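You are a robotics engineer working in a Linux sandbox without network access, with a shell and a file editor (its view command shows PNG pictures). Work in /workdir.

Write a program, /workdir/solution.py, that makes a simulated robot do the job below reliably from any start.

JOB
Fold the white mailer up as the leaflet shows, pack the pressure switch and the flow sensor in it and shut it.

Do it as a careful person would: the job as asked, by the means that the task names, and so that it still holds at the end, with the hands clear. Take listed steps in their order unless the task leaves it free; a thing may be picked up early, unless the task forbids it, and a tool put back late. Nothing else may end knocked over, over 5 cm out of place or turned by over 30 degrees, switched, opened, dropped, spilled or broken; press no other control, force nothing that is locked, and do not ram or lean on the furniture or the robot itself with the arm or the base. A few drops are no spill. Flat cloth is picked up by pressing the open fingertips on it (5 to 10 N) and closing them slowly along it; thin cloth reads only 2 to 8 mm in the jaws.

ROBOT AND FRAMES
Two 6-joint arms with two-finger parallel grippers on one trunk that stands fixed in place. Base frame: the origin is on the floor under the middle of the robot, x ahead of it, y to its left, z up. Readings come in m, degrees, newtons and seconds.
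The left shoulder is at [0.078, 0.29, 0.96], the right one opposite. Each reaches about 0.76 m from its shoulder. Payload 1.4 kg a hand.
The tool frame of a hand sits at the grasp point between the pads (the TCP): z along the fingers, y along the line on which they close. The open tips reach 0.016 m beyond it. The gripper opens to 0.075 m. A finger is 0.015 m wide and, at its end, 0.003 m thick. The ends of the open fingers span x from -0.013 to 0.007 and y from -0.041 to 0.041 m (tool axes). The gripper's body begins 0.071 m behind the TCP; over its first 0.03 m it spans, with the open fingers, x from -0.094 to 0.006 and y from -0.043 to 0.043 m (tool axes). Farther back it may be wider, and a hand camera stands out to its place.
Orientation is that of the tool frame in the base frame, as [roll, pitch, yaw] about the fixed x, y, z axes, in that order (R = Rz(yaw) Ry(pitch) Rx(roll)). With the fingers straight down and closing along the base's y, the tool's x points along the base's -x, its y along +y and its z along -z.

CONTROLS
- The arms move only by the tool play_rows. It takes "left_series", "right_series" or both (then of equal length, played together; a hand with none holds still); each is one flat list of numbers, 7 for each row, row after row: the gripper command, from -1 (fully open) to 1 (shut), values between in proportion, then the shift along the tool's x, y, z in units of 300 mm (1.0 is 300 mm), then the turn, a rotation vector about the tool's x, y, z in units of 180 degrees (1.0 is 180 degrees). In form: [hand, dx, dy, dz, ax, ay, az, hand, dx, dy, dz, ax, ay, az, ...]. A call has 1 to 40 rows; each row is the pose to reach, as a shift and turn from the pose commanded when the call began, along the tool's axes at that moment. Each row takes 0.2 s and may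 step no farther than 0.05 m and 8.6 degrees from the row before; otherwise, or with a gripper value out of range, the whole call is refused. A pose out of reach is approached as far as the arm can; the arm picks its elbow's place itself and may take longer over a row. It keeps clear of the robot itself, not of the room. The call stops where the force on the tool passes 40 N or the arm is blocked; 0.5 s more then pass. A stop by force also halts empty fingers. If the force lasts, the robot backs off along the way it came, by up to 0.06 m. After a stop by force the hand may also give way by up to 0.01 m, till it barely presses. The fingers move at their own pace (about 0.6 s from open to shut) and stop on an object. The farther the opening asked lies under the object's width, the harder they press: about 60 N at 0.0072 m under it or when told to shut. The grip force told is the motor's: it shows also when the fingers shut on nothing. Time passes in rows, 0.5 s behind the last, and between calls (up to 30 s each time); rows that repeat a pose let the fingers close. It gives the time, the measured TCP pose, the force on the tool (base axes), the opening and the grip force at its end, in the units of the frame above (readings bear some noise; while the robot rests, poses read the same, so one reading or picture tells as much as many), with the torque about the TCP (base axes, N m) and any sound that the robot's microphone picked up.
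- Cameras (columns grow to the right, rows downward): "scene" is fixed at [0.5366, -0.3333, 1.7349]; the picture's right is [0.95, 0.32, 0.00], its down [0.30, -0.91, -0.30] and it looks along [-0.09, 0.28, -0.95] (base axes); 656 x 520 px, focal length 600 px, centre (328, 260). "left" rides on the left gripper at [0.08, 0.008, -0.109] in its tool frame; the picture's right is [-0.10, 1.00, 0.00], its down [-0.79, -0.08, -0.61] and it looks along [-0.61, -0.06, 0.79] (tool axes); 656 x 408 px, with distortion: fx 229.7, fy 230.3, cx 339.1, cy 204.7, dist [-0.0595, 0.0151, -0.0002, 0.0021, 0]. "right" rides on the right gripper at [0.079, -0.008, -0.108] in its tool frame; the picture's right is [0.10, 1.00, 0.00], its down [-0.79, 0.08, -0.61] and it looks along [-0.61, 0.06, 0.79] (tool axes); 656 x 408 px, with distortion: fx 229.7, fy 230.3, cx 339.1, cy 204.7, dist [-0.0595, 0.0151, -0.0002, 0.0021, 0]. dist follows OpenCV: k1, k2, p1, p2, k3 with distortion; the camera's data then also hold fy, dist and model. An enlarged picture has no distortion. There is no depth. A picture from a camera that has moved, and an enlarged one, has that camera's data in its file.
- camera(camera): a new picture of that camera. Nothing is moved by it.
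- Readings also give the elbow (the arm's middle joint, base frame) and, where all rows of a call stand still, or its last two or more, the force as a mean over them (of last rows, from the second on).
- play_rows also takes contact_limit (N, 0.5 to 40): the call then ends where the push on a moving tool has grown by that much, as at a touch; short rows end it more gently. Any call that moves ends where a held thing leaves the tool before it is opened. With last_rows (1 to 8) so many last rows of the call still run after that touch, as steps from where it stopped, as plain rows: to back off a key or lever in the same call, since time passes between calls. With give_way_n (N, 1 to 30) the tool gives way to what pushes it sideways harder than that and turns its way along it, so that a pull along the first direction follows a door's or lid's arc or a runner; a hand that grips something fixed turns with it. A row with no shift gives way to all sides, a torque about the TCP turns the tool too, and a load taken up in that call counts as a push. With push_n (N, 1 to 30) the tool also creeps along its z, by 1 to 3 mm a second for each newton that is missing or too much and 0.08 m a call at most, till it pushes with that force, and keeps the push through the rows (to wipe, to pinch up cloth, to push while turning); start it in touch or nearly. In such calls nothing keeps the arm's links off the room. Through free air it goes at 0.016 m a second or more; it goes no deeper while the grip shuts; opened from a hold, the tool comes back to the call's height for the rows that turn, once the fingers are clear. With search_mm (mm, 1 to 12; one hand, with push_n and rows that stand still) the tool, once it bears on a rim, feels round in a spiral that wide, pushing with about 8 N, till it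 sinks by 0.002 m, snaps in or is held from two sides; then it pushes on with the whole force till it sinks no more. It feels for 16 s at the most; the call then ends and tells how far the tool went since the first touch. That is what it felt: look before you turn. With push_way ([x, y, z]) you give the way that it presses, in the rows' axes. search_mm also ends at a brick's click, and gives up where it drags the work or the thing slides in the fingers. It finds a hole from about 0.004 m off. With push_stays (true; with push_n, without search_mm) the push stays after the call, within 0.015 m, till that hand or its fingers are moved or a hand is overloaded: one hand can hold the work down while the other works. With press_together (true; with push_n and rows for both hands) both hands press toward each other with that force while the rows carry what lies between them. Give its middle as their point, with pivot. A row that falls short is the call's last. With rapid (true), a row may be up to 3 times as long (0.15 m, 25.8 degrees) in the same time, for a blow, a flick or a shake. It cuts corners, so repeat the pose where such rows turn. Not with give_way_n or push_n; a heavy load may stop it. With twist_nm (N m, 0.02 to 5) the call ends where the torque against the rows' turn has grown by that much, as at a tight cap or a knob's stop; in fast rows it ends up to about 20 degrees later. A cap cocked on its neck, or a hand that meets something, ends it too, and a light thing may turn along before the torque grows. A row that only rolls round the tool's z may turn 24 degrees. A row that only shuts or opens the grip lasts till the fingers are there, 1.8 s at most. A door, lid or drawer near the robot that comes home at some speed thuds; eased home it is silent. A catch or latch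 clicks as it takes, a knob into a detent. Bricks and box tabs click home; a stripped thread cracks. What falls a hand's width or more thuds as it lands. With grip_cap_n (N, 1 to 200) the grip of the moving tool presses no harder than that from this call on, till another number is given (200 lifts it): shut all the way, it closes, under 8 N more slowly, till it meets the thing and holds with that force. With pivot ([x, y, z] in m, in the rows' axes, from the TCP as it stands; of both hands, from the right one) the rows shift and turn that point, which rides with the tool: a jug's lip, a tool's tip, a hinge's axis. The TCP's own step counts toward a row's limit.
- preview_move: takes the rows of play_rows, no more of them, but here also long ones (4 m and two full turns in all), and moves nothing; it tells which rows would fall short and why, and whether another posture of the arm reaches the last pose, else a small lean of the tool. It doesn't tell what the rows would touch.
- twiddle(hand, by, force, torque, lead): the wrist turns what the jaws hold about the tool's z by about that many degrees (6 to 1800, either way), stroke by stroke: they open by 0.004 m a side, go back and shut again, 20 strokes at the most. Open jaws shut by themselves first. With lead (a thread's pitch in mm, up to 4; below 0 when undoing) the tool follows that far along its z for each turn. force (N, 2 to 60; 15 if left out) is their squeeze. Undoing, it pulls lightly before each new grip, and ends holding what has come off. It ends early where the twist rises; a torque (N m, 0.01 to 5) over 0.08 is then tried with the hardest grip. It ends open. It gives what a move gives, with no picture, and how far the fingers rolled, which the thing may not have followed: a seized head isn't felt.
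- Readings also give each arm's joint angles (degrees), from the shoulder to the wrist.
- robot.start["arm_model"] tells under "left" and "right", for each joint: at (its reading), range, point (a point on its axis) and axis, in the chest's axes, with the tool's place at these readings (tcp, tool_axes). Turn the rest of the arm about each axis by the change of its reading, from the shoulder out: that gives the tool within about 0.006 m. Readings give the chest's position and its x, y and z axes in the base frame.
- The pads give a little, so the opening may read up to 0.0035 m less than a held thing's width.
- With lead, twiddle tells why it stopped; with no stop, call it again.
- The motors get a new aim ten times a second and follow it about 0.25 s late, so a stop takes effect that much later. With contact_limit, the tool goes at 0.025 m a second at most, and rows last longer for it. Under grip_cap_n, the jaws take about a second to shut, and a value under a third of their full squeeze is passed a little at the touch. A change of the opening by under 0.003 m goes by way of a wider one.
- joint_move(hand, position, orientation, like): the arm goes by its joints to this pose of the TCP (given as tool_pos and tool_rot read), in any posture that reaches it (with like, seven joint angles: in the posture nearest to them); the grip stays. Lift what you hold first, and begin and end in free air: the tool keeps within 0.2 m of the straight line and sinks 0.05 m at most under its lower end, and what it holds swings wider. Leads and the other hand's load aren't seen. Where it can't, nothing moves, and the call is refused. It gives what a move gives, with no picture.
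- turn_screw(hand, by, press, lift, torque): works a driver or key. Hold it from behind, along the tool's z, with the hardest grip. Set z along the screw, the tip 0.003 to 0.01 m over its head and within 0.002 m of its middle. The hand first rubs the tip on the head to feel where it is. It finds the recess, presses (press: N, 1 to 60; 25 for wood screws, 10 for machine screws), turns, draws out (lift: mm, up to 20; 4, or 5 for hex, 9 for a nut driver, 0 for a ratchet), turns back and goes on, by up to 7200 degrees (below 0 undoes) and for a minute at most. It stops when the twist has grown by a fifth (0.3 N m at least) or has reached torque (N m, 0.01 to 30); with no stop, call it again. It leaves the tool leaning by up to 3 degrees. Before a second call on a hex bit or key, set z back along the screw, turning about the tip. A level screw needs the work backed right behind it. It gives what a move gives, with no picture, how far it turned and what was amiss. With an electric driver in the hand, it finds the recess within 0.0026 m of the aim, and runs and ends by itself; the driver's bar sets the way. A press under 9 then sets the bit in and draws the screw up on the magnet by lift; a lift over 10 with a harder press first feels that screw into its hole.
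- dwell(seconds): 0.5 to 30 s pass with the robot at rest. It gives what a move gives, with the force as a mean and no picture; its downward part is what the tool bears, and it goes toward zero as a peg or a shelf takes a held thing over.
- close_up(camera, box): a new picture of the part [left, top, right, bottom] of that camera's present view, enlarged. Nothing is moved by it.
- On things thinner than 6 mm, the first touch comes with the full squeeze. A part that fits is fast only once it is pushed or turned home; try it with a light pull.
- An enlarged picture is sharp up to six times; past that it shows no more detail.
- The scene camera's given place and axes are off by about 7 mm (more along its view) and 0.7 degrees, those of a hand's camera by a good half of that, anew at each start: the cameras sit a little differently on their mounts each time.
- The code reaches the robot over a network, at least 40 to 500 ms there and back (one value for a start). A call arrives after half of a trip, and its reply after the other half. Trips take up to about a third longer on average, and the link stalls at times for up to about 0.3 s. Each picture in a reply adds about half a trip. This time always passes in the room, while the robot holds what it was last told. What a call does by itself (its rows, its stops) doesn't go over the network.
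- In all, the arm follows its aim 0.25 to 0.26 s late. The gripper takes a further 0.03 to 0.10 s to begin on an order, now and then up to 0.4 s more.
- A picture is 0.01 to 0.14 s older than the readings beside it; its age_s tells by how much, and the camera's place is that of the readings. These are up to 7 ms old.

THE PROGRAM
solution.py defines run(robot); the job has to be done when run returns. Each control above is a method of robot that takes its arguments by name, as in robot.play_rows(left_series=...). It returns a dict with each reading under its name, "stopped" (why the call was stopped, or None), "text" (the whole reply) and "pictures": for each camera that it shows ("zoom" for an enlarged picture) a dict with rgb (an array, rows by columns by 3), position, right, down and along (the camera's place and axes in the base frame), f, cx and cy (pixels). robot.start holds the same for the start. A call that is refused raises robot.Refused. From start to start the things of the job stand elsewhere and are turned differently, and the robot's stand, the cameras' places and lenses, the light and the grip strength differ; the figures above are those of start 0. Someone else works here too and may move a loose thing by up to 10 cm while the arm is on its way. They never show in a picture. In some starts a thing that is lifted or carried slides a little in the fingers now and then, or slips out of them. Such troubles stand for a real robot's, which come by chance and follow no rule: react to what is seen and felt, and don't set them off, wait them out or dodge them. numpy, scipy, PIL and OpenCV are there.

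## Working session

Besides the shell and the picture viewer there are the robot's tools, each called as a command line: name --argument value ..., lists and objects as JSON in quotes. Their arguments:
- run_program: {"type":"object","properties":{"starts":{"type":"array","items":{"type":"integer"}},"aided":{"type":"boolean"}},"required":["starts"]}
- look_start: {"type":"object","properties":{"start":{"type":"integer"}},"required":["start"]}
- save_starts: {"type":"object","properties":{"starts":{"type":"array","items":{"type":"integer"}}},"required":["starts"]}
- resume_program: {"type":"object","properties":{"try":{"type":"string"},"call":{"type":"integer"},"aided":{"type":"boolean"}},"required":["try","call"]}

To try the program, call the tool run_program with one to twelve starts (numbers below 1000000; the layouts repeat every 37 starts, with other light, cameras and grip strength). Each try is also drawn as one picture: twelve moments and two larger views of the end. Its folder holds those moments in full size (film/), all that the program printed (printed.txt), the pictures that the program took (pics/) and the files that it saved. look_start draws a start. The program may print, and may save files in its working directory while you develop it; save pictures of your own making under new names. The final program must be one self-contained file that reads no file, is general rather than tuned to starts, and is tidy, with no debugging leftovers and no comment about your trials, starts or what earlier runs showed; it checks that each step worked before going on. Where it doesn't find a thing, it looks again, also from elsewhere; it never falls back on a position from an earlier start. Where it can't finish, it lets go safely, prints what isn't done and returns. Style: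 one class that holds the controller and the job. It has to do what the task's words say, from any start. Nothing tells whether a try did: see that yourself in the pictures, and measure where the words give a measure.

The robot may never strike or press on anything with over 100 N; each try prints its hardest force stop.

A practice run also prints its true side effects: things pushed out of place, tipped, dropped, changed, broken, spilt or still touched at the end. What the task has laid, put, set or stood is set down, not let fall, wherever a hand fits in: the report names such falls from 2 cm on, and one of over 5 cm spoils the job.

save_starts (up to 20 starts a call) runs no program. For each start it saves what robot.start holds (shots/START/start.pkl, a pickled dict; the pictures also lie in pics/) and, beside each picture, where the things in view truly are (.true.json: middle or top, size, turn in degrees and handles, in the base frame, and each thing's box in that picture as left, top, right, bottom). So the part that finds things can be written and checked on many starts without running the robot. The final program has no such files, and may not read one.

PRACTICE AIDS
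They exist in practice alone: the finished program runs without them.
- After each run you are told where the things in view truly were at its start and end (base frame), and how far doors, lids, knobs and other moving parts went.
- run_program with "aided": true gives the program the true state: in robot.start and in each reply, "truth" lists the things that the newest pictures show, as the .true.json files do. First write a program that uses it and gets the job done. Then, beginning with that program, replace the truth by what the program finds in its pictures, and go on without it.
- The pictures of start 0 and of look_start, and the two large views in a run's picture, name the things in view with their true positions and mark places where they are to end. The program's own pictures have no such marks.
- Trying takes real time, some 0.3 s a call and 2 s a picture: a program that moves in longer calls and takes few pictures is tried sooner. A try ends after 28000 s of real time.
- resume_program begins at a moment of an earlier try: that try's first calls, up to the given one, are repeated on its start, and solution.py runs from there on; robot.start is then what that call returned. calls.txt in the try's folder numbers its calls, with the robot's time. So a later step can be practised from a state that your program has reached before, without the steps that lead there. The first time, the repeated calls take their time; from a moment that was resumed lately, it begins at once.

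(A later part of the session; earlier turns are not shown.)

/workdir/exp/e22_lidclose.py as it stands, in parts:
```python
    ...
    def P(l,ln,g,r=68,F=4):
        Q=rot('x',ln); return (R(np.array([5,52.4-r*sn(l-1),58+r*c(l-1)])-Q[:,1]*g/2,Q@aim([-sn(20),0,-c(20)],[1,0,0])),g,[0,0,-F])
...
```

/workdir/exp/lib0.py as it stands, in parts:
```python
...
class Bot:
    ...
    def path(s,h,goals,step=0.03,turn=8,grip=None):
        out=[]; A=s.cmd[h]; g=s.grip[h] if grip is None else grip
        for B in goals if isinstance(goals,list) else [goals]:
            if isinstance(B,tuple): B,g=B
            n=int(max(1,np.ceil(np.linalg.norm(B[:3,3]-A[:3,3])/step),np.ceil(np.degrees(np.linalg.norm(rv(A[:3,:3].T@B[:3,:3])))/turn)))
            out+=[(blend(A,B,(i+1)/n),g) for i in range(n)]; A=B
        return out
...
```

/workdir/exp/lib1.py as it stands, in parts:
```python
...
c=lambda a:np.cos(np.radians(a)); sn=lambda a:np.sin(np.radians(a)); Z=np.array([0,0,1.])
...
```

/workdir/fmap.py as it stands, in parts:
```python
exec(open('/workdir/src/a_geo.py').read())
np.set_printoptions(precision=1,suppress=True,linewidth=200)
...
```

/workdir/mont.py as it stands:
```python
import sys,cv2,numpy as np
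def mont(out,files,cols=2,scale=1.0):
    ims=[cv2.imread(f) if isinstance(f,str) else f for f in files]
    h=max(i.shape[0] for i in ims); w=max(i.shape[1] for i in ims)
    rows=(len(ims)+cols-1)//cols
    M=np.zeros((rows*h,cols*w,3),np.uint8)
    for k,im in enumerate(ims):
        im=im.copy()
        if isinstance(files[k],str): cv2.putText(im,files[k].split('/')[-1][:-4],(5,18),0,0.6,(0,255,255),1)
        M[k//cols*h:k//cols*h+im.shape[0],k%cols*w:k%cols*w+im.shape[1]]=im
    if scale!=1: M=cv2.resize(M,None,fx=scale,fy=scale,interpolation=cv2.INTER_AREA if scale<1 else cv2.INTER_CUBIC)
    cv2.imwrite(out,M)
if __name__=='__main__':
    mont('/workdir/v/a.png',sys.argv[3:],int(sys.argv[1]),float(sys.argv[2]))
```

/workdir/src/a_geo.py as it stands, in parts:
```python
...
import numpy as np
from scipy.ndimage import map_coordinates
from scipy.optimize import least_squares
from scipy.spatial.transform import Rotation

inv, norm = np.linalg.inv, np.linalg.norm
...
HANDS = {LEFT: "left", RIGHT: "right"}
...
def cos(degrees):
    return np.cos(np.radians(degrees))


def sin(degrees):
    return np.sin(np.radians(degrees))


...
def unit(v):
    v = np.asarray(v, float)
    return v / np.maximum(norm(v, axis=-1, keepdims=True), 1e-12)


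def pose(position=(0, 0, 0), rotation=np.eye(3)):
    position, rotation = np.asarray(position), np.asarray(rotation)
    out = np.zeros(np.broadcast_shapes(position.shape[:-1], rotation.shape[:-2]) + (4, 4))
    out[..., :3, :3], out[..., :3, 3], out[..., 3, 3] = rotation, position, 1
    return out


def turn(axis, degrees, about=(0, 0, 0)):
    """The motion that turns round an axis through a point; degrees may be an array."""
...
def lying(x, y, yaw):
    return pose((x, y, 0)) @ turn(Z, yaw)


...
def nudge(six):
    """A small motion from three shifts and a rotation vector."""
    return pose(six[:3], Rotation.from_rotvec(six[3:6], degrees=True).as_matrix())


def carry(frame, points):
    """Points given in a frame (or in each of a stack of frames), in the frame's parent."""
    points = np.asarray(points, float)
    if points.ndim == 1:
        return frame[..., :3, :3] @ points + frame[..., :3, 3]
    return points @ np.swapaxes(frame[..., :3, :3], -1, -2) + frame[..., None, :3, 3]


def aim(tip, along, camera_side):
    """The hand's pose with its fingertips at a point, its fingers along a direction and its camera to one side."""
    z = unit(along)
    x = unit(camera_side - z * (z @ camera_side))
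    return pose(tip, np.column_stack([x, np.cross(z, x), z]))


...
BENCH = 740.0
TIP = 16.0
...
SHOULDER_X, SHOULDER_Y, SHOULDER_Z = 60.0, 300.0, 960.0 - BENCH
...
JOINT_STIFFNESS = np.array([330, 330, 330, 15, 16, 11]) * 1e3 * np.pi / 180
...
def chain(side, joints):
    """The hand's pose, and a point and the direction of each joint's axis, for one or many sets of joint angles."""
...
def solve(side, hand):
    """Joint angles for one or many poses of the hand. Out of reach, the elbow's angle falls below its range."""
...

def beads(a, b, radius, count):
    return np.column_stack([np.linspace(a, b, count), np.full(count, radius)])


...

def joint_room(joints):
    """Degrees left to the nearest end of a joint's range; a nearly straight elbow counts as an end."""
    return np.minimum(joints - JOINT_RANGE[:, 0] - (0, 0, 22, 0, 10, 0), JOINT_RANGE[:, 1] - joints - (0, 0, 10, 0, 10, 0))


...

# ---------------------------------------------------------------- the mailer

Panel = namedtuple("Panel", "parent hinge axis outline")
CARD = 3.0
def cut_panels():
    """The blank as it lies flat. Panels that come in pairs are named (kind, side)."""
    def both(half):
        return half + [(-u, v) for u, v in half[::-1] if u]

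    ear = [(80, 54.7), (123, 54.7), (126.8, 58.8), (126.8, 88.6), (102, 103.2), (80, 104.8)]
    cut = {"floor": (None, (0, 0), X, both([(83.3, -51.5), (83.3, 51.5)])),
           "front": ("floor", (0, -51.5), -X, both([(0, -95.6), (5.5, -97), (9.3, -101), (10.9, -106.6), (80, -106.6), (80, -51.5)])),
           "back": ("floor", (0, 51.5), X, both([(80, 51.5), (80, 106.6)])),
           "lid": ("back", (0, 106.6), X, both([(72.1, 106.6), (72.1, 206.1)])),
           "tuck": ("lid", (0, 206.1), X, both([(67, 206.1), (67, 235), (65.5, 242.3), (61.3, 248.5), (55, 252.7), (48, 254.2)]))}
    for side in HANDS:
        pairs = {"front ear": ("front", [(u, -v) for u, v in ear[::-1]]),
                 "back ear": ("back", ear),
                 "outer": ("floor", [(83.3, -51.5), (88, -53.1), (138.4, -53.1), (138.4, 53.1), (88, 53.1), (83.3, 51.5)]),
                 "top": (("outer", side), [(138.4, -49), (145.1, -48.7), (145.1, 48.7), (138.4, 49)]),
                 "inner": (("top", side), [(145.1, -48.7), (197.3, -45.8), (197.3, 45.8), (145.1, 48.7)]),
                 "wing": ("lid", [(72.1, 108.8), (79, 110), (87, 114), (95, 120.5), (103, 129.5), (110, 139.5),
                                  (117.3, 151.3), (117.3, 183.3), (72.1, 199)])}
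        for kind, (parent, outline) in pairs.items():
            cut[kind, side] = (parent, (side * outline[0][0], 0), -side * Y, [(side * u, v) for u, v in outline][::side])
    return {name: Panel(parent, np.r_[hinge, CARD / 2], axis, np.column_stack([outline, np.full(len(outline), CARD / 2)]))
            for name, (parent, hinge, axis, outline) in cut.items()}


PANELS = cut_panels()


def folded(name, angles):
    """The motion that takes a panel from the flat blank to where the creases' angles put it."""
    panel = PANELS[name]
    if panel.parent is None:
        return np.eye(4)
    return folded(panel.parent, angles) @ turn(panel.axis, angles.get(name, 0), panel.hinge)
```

```bash
cd /workdir; cp src/a_geo.py exp/a_geo_old.py; python3 - <<'E'
s=open('src/a_geo.py').read()
a=s.index("def beads("); b=s.index("def joint_room")
s=s[:a]+'''# What the readings don't tell of an arm: six joint offsets, its camera's seat (shift, turn) and its shoulder's shift.
FAULT_SPREAD = np.array([.3, .3, .3, 3, 3, 3, 3, 3, 3, .3, .3, .3, 15, 15, 15])
SHOULDER_PITCH = 1.2


def sag(side, joints):
    """How far the joints stand beyond their readings under the weight of the wrist and the hand."""
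    hand, points, axes = chain(side, joints)
    masses = np.stack([points[..., 4, :], points[..., 5, :], carry(hand, (-44, 0, -111))], -2)
    levers = np.einsum("m,...jmi->...ji", (0.47, 0.4, 0.7), masses[..., None, :, :] - points[..., None, :])
    moments = (np.cross(levers, -9.81e-3 * Z) * axes).sum(-1)
    return moments * (0, 0, 0, 0.48, 1.25, 0) + (0, SHOULDER_PITCH, 0, 0, 0, 0)


def shoulder_seat(faults):
    return pose(faults[12:]) @ turn(Y, -SHOULDER_PITCH, (SHOULDER_X, 0, SHOULDER_Z - 41))


def true_hand(side, joints, faults):
    """Where the hand is when its joints read so."""
    return shoulder_seat(faults) @ chain(side, joints + faults[:6] + sag(side, joints))[0]


def true_joints(side, hand, faults):
    """What the joints read when the hand is there."""
    joints = solve(side, inv(shoulder_seat(faults)) @ hand) - faults[:6]
    return joints - sag(side, joints - sag(side, joints))


def strain(side, joints, pushes):
    """How far the soft joints must be led on for the fingertips to exert these forces and moments (N, N mm)."""
    hand, points, axes = chain(side, joints)
    levers = np.concatenate([np.cross(axes, hand[..., None, :3, 3] - points), axes], -1)
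    return (levers @ pushes[..., None])[..., 0] / JOINT_STIFFNESS


def beads(a, b, radius, count):
    return np.column_stack([np.linspace(a, b, count), np.full(count, radius)])


FINGER_BALLS = np.vstack([[(0, 0, -5, 7), (-4, 0, -16, 10), (-6, 0, -29, 12), (-8, 3, -45, 15), (-10, 9, -62, 17), (-10, 13, -78, 17)],
                          beads((-20, 0, -36), (-84, 4, -74), 12, 5), beads((-32, 6, -66), (-58, 6, -78), 16, 2)])
PALM_BALLS = np.vstack([beads((x, -33, -95), (x, 33, -95), 12, 5) for x in (-86, -65, -44, -24, -4)]
                       + [beads((-44, 0, -126), (-44, 0, -186), 30, 4), beads((-20, 0, -142), (70, 0, -142), 8, 7),
                          [(86, 0, -138, 20)]])
FINGERS = 2 * len(FINGER_BALLS)
BALL_RADII = np.r_[FINGER_BALLS[:, 3], FINGER_BALLS[:, 3], PALM_BALLS[:, 3], [30] * 6, [35] * 10, [40] * 4]


def hull(side, joints, opening=0):
    """Middles of the balls (of BALL_RADII) that stand for an arm's bulk; the fingers come first."""
    hand, points, axes = chain(side, joints)
    shoulder, elbow, wrist, swivel = (points[..., i, :] for i in (1, 2, 3, 4))
    motor, across = -side * axes[..., 4, :], axes[..., 3, :]
    rods = ((swivel + 30 * motor, swivel + 75 * motor, 3), (swivel + 50 * motor, wrist, 3),
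            (wrist - 15 * across, wrist + 15 * across, 2), (wrist, elbow, 8), ((shoulder + elbow) / 2, elbow, 4))
    finger = FINGER_BALLS[:, :3] + np.asarray(opening)[..., None, None] / 2 * Y
    return np.concatenate([carry(hand, part) for part in (finger, finger * (1, -1, 1), PALM_BALLS[:, :3])]
                          + [np.linspace(a, b, n, axis=-2) for a, b, n in rods], -2)


'''+s[b:]
s=s.replace('[(145.1, -48.7), (197.3, -45.8), (197.3, 45.8), (145.1, 48.7)]),','[(145.1, -48.7), (197.3, -45.8), (197.3, -9.8), (200.3, -7.8), (200.3, 7.8),\n                                           (197.3, 9.8), (197.3, 45.8), (145.1, 48.7)]),')
s=s.replace('''# ---------------------------------------------------------------- the mailer
''','''# ---------------------------------------------------------------- the mailer
# A shape is a dict: where the floor lies (the keys of PLACE) and each panel's angle at its crease. What is left out is 0.
''')
s=s[:s.index("PANELS = cut_panels()")]+'''PANELS = cut_panels()
NAMES = list(PANELS)
PLACE = ("x", "y", "yaw", "z", "tip", "roll")


def folded(name, shape):
    """The motion that takes a panel from the flat blank to where the creases' angles put it."""
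    panel = PANELS[name]
    if panel.parent is None:
        return np.eye(4)
    return folded(panel.parent, shape) @ turn(panel.axis, shape.get(name, 0), panel.hinge)


def tipped(degrees):
    """The mailer raised at its back, resting on its front crease."""
    return turn(X, degrees, (0, -51.5, 0))


def floor_frame(shape):
    x, y, yaw, z, tip, roll = (shape.get(key, 0) for key in PLACE)
    return pose(z * Z) @ lying(x, y, yaw) @ tipped(tip) @ turn(Y, roll)


def panel_frames(shape):
    frames = {"floor": floor_frame(shape)}
    for name in NAMES[1:]:
        parent, hinge, axis, _ = PANELS[name]
        frames[name] = frames[parent] @ turn(axis, shape[name], hinge) if shape.get(name) else frames[parent]
    return np.array(list(frames.values()))


def on_panels(frames, panels, points, is_point=1):
    """Points (or directions) of the flat blank, each moved with the panel of that number."""
    return np.einsum("nij,nj->ni", frames[panels, :3, :3], points) + is_point * frames[panels, :3, 3]


def panel_chart():
    chart = np.full((2400, 2400), -1, np.int16)
    for number, panel in enumerate(PANELS.values()):
        cv2.fillPoly(chart, [np.round(panel.outline[:, 1::-1] * 4 + 1200).astype(np.int32)], number)
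    return chart


PANEL_CHART = panel_chart()


def panel_at(points):
    """The number of the panel at points of the flat blank, or -1."""
    cells = np.clip(points[..., :2] * 4 + 1200.5, 0, 2399).astype(int)
    return PANEL_CHART[cells[..., 0], cells[..., 1]]


def rim_samples(step=5.0):
    """Points along all cuts and creases: place, outward direction, panel, and the panel beyond the crease or -1."""
    samples = []
    for number, panel in enumerate(PANELS.values()):
        for a, b in zip(panel.outline, np.roll(panel.outline, -1, 0)):
            count, outward = int(round(norm(b - a) / step)), np.cross(unit(b - a), Z)
            for point in a + np.outer(np.arange(count) + 0.5, b - a) / count:
                beyond = panel_at(point + 0.6 * outward)
                if beyond < number:
                    samples.append((point, outward, number, beyond))
    return [np.array(column) for column in zip(*samples)]


RIM, RIM_OUTWARD, RIM_PANEL, RIM_BEYOND = rim_samples()
SHEET = np.array([p for p in itertools.product(np.arange(-196, 200, 8.), np.arange(-104, 254, 8.), [CARD / 2])
                  if panel_at(np.array(p)) >= 0])


def card_points(shape):
    """Points all over the mailer."""
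    return on_panels(panel_frames(shape), np.r_[RIM_PANEL, panel_at(SHEET)], np.vstack([RIM, SHEET]))
'''
s=s.replace("from scipy.ndimage import map_coordinates\n","from scipy.ndimage import gaussian_filter1d, map_coordinates\n").replace("from scipy.spatial.transform","from scipy.spatial import cKDTree\nfrom scipy.spatial.transform")
open('src/a_geo.py','w').write(s)
E
cat > src/b_vis.py <<'E'


# ---------------------------------------------------------------- seeing the mailer

View = namedtuple("View", "rgb tone lens pose balls")
Edges = namedtuple("Edges", "panel flat pixel across along polarity")
Sight = namedtuple("Sight", "shape views agreement count doubt information")


def camera_pose(picture):
    axes = np.column_stack([picture[key] for key in ("right", "down", "along")])
    return pose(1e3 * np.array(picture["position"]) - BENCH * Z, Rotation.from_matrix(axes).as_matrix())


def make_view(picture, camera, balls):
    """A picture with its camera's true pose and the balls (x, y, z, radius) of the arms that may hide things in it."""
    rgb = np.asarray(picture["rgb"], np.uint8)
    tone = np.log(cv2.GaussianBlur(cv2.cvtColor(rgb.astype(np.float32), cv2.COLOR_RGB2GRAY), (0, 0), 0.8) + 20)
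    lens = (picture["f"], picture.get("fy", picture["f"]), picture["cx"] - 0.5, picture["cy"] - 0.5, *picture.get("dist", [0] * 5))
    return View(rgb, tone, lens, camera, balls)


def pixels(view, points):
    """Where points show in a view; what is behind the camera falls far outside the picture."""
    fx, fy, cx, cy, k1, k2, p1, p2, k3 = view.lens
    local = carry(inv(view.pose), points)
    x, y = np.moveaxis(np.clip(local[..., :2] / np.maximum(local[..., 2:], 1), -3, 3), -1, 0)
    r = x * x + y * y
    gain = 1 + r * (k1 + r * (k2 + r * k3))
    seen = np.stack([fx * (x * gain + 2 * p1 * x * y + p2 * (r + 2 * x * x)) + cx,
                     fy * (y * gain + 2 * p2 * x * y + p1 * (r + 2 * y * y)) + cy], -1)
    return np.where(((local[..., 2] > 15) & (r < 5))[..., None], seen, -1e4)


def sample(image, at, outside=np.nan):
    return cv2.remap(image, at.astype(np.float32), None, cv2.INTER_LINEAR, borderValue=[outside] * 3)


def in_sight(view, points):
    """Which points lie in the picture and are not hidden by an arm."""
    at = pixels(view, points)
    rays, balls = points - view.pose[:3, 3], view.balls[:, :3] - view.pose[:3, 3]
    depth = unit(rays) @ balls.T
    hidden = ((balls ** 2).sum(1) - depth ** 2 < (1.15 * view.balls[:, 3]) ** 2) & (depth > 0) & (depth < norm(rays, axis=-1)[..., None])
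    return (at > 4).all(-1) & (at < np.array(view.tone.shape[::-1]) - 5).all(-1) & ~hidden.any(-1)


def visible_edges(view, shape):
    """The mailer's edges as a view would show them. Polarity: 1 if it darkens across the edge, -1 if it brightens, else 0."""
    frames, eye = panel_frames(shape), view.pose[:3, 3]
    middle, outward = on_panels(frames, RIM_PANEL, RIM), on_panels(frames, RIM_PANEL, RIM_OUTWARD, 0)
    face = frames[RIM_PANEL, :3, 2]
    along, ray = np.cross(face, outward), unit(eye - middle)
    face = face * np.sign((face * ray).sum(1, keepdims=True))
    aside = unit(np.cross(along, ray))
    aside *= np.sign((aside * outward).sum(1, keepdims=True))
    cut_width = -CARD * (face * aside).sum(1) * view.lens[0] / norm(eye - middle, axis=1)
    onward = on_panels(frames, RIM_BEYOND, RIM_OUTWARD, 0)
    bisector = unit(onward - outward)
    crease = np.where((onward * aside).sum(1, keepdims=True) < 0, aside, 1.2 * bisector * np.sign((bisector * ray).sum(1, keepdims=True)))
    is_cut = RIM_BEYOND < 0
    kinds = ((is_cut, face, 1 * ((cut_width > 0.7) | (middle[:, 2] < 12) & (face[:, 2] > 0.9))),
             (is_cut & (cut_width > 2.5) & (middle[:, 2] > 12), -face, -1 * is_cut),
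             (~is_cut & ((onward * outward).sum(1) < 0.85), crease, 0 * is_cut))
    index = np.concatenate([np.flatnonzero(chosen) for chosen, _, _ in kinds])
    points = middle[index] + CARD / 2 * np.concatenate([offset[chosen] for chosen, offset, _ in kinds])
    polarity = np.concatenate([signs[chosen] for chosen, _, signs in kinds])

    back = inv(frames)
    near, far = carry(back, points + 2 * ray[index]), carry(back, eye)[:, None]
    numbers, covered = np.arange(len(NAMES))[:, None], False
    for level in (0, CARD):
        share = (level - near[..., 2]) / (far[..., 2] - near[..., 2] + 1e-9)
        covered = covered | (share > 0) & (share < 1) & (panel_at(near + share[..., None] * (far - near)) == numbers)
    covered &= (numbers != RIM_PANEL[index]) & (numbers != RIM_BEYOND[index])
    keep = in_sight(view, points) & ~covered.any(0) & (np.abs((along * ray).sum(1))[index] < 0.95)
    index, points = index[keep], points[keep]
    at = pixels(view, points)
    step = pixels(view, points + along[index]) - at
    across = unit(step[:, ::-1] * (1, -1))
    across *= np.sign((across * (pixels(view, points + aside[index]) - at)).sum(1, keepdims=True))
    return Edges(RIM_PANEL[index], on_panels(back, RIM_PANEL[index], points), at, across, step, polarity[keep])


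def edge_peaks(view, edges, offsets):
    """For each edge and each offset across it (evenly spaced, in pixels): how clearly the picture has such an edge there."""
    if not len(edges.panel):
        return np.zeros((0, len(offsets)), np.float32)
    line = edges.pixel[:, None] + offsets[:, None] * edges.across[:, None]
    tone = np.mean([sample(view.tone, line + k * edges.along[:, None]) for k in (-2, -1, 0, 1, 2)], 0)
    fall = -np.nan_to_num(np.gradient(tone, offsets[1] - offsets[0], axis=1))
    fall = np.where(edges.polarity[:, None] == 0, np.abs(fall), fall * edges.polarity[:, None])
    before, after = np.roll(fall, 1, 1), np.roll(fall, -1, 1)
    strength = np.clip((fall - 0.005) / 0.015, 0, 1) * (0.7 + np.minimum(3 * fall, 0.3)) * (fall >= before) * (fall > after)
    shift = strength * np.clip(0.5 * (after - before) / np.maximum(2 * fall - before - after, 1e-9), -0.5, 0.5)
    return (strength - np.abs(shift) + np.roll(np.maximum(shift, 0), 1, 1) + np.roll(np.maximum(-shift, 0), -1, 1)).astype(np.float32)


def matches(views, shape, slack=2.0):
    """For every edge that the views would show of a shape: how well they bear it out (0 to 1), and its panel."""
    edges = [visible_edges(view, shape) for view in views]
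    offsets = np.arange(-slack - 1, slack + 1.1, 0.5)
    found = np.concatenate([edge_peaks(view, e, offsets)[:, 2:-2].sum(1) for view, e in zip(views, edges)])
    return np.minimum(found, 1), np.concatenate([e.panel for e in edges])


def best_change(peaks, offsets, slopes, so_far, tries, blurs):
    """The change of the unknowns (in units of their spread) that brings most edges onto peaks, sought from many tries."""
    rows, unknowns = np.arange(len(slopes)), slopes.shape[1]
    products = (slopes[:, :, None] * slopes[:, None, :]).reshape(-1, unknowns ** 2)
    step = offsets[1] - offsets[0]
    for blur in blurs:
        mass, moment = (gaussian_filter1d(p, blur / step, axis=1, mode="constant") * 2.5 * blur / step for p in (peaks, peaks * offsets))
        for _ in range(4):
            cells = np.clip((tries @ slopes.T - offsets[0]) / step + 0.5, 0, len(offsets) - 1).astype(int)
            near = mass[rows, cells]
            weight = 0.2 / (near + 0.25) / blur ** 2
            information = ((weight * near) @ products).reshape(-1, unknowns, unknowns) + np.eye(unknowns)
            tries = np.linalg.solve(information, ((weight * moment[rows, cells]) @ slopes - so_far)[..., None])[..., 0]
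        merit = 0.2 * np.log1p(np.minimum(near, 1) / 0.25).sum(1) - 0.5 * ((tries + so_far) ** 2).sum(1)
        order = np.argsort(-merit)[:len(tries) // 2 + 1]
        tries, information = tries[order], information[order]
    return tries[0], information[0]


def fit(views, shape, spread):
    """Moves and bends a shape, within the spread given for each unknown, till its edges lie on those in the views.

    The first view's camera is taken as it is; the others may shift and turn a little.
    """
    keys, shape, views = list(spread), dict(shape), list(views)
    play = np.array([2, 2, 2, 0.4, 0.4, 0.4])
    so_far = np.zeros(len(keys) + 6 * (len(views) - 1))
    chance = np.random.default_rng(0)

    def swayed(view, six):
        centre = floor_frame(shape)
        return view._replace(pose=centre @ nudge(six * play) @ inv(centre) @ view.pose)

    for scatter, count, offsets, blurs in ((1, 160, np.arange(-90., 91), (8, 4, 2, 1.3)), (0.5, 60, np.arange(-40., 41), (3, 1.5, 1)),
                                           (0, 1, np.arange(-6, 6.1, 0.5), (1.2, 0.7))):
        moved = [panel_frames({**shape, key: shape.get(key, 0) + 0.01 * spread[key]}) for key in keys]
        peaks, slopes = [], []
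        for number, view in enumerate(views):
            edges = visible_edges(view, shape)
            points = on_panels(panel_frames(shape), edges.panel, edges.flat)
            shifted = [pixels(view, on_panels(frames, edges.panel, edges.flat)) for frames in moved]
            shifted += [pixels(swayed(view, 0.01 * six), points) if other == number else edges.pixel
                        for other in range(1, len(views)) for six in np.eye(6)]
            slopes.append(100 * ((np.array(shifted) - edges.pixel) * edges.across).sum(-1).T)
            peaks.append(edge_peaks(view, edges, offsets))
        tries = chance.normal(size=(count, len(so_far))) * scatter * np.linspace(0, 1.5, count)[:, None] ** 0.5
        change, information = best_change(np.vstack(peaks), offsets, np.vstack(slopes), so_far, tries, blurs)
        so_far += change
        shape.update({key: shape.get(key, 0) + spread[key] * c for key, c in zip(keys, change)})
        views[1:] = [swayed(view, six) for view, six in zip(views[1:], change[len(keys):].reshape(-1, 6))]
    scale = np.array(list(spread.values()))
    covariance = inv(information)[:len(keys), :len(keys)] * np.outer(scale, scale)
    found = matches(views, shape)[0]
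    return Sight(shape, views, found.sum() / (len(found) + 10), found.sum(), dict(zip(keys, np.sqrt(np.diag(covariance)))), inv(covariance))
E
mkdir -p dev; cat > dev/tools.py <<'E'
import glob,json,pickle,sys,time,os
for _f in sorted(glob.glob('/workdir/src/*.py')): exec(compile(open(_f).read(),_f,'exec'))
np.set_printoptions(precision=1,suppress=True,linewidth=220)
sys.path.insert(0,'/workdir')
from mont import mont
TRUE={'front':'front wall','back':'back wall','lid':'lid','tuck':'tuck flap'}
for _s,_n in HANDS.items(): TRUE.update({('front ear',_s):_n+' front ear',('back ear',_s):_n+' back ear',('outer',_s):_n+' outer wall',('top',_s):_n+' wall top',('inner',_s):_n+' inner wall',('wing',_s):_n+' lid wing'})
def short(k): return k if isinstance(k,str) else {'front ear':'fe','back ear':'be','outer':'out','inner':'in'}.get(k[0],k[0])+'LR'[k[1]>0]
def fmt(d,p=0): return ' '.join(f'{short(k)}={v:.{p}f}' for k,v in d.items())
def load(f):
    p=json.load(open(f[:-3]+'json')); p['rgb']=cv2.imread(f)[:,:,::-1].copy(); return p
def read_pose(r,s): return pose(1e3*np.array(r[HANDS[s]+'_tool_pos'])-BENCH*Z,Rotation.from_euler('xyz',r[HANDS[s]+'_tool_rot'],degrees=True).as_matrix())@pose(TIP*Z)
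def arm_balls(r,faults):
    return np.vstack([np.c_[hull(s,solve(s,true_hand(s,solve(s,read_pose(r,s)),faults[s])),r[HANDS[s]+'_opening']*1e3),BALL_RADII] for s in HANDS])
def draw(view,shape,k=1,balls=False):
    im=cv2.resize(view.rgb[:,:,::-1],None,fx=k,fy=k); e=visible_edges(view,shape); m=matches([view],shape)[0]
    for p,a in zip(e.pixel,m): cv2.circle(im,tuple((((p+.5)*k-.5)*16).astype(int)),16,(0,255,0) if a>.4 else (0,0,255),-1,16,4)
    if balls:
        for b in view.balls:
            d=b[:3]-view.pose[:3,3]; A=aim(b[:3],d,np.array([.3,.5,.7])); t=np.arange(0,360,20); P=pixels(view,carry(A,np.c_[cos(t),sin(t),0*t]*b[3]))
            if P.min()>-5e3: cv2.polylines(im,[(P*k).astype('i4')],True,(255,200,0),1)
    return im
E
cat > t1.py <<'E'
exec(open('/workdir/dev/tools.py').read())
D=pickle.load(open('v/cals.pkl','rb'))[14]; faults={s:D['cal'][n] for s,n in HANDS.items()}
out=[]; ang={}
for run in '038 039 043 046 047 048 049 051 052 055 058 059 061'.split():
    R=f'runs/{run}_start14'; L=pickle.load(open(R+'/log.pkl','rb')); P=[f for f in sorted(glob.glob(R+'/pics/*.png'))]
    C=[l for l in L if l['kind'][:3] in('cam','zoo')]; P=P[len(P)-len(C):]; k=0
    for l in L:
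        th={t['name']:t for t in l['reply'].get('truth') or []}
        ang.update({k_:th['white mailer '+n]['now'] for k_,n in TRUE.items() if 'white mailer '+n in th})
        if 'white mailer' in th: m=th['white mailer']; ang.update(x=m['centre'][0]*1e3,y=m['centre'][1]*1e3,yaw=m['yaw'],tip=m['tilt'] if run=='039' else 0)
        if l['kind'][:3] in('cam','zoo'):
            f=P[k]; k+=1; p=load(f); cam=l['kind'].split('_')[1]; r=l['last']; T=camera_pose(p); B=arm_balls(r,faults)
            if cam!='scene':
                s=-1 if cam=='left' else 1; H=read_pose(r,s); T=true_hand(s,solve(s,H),faults[s])@inv(H)@T@nudge(faults[s][6:12])
            B=B[norm(B[:,:3]-T[:3,3],axis=1)>50]
            out.append((f,cam,make_view(p,T,B),dict(ang)))
pickle.dump([(f,c,tuple(v),a) for f,c,v,a in out],open('/tmp/views.pkl','wb')); print(len(out),[(i,f[5:8],c[0]) for i,(f,c,v,a) in enumerate(out)])
E
python3 t1.py
```

```text
60 [(0, '038', 'l'), (1, '038', 'l'), (2, '038', 'l'), (3, '038', 'l'), (4, '038', 'l'), (5, '038', 's'), (6, '039', 'l'), (7, '039', 's'), (8, '039', 'l'), (9, '039', 'l'), (10, '039', 's'), (11, '039', 's'), (12, '043', 's'), (13, '043', 'r'), (14, '043', 's'), (15, '046', 'r'), (16, '046', 'r'), (17, '046', 'r'), (18, '046', 'r'), (19, '046', 's'), (20, '047', 'r'), (21, '047', 'r'), (22, '047', 'r'), (23, '047', 'r'), (24, '047', 's'), (25, '048', 'r'), (26, '048', 'r'), (27, '048', 'r'), (28, '048', 'r'), (29, '048', 'r'), (30, '048', 'r'), (31, '048', 's'), (32, '049', 'l'), (33, '049', 'l'), (34, '049', 'l'), (35, '049', 'l'), (36, '049', 'l'), (37, '051', 'l'), (38, '051', 'l'), (39, '052', 'r'), (40, '052', 's'), (41, '055', 's'), (42, '055', 's'), (43, '055', 's'), (44, '055', 's'), (45, '055', 's'), (46, '058', 's'), (47, '058', 's'), (48, '058',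 's'), (49, '058', 's'), (50, '058', 'r'), (51, '058', 's'), (52, '059', 'r'), (53, '059', 's'), (54, '061', 'r'), (55, '061', 'l'), (56, '061', 'r'), (57, '061', 'l'), (58, '061', 'r'), (59, '061', 's')]
```

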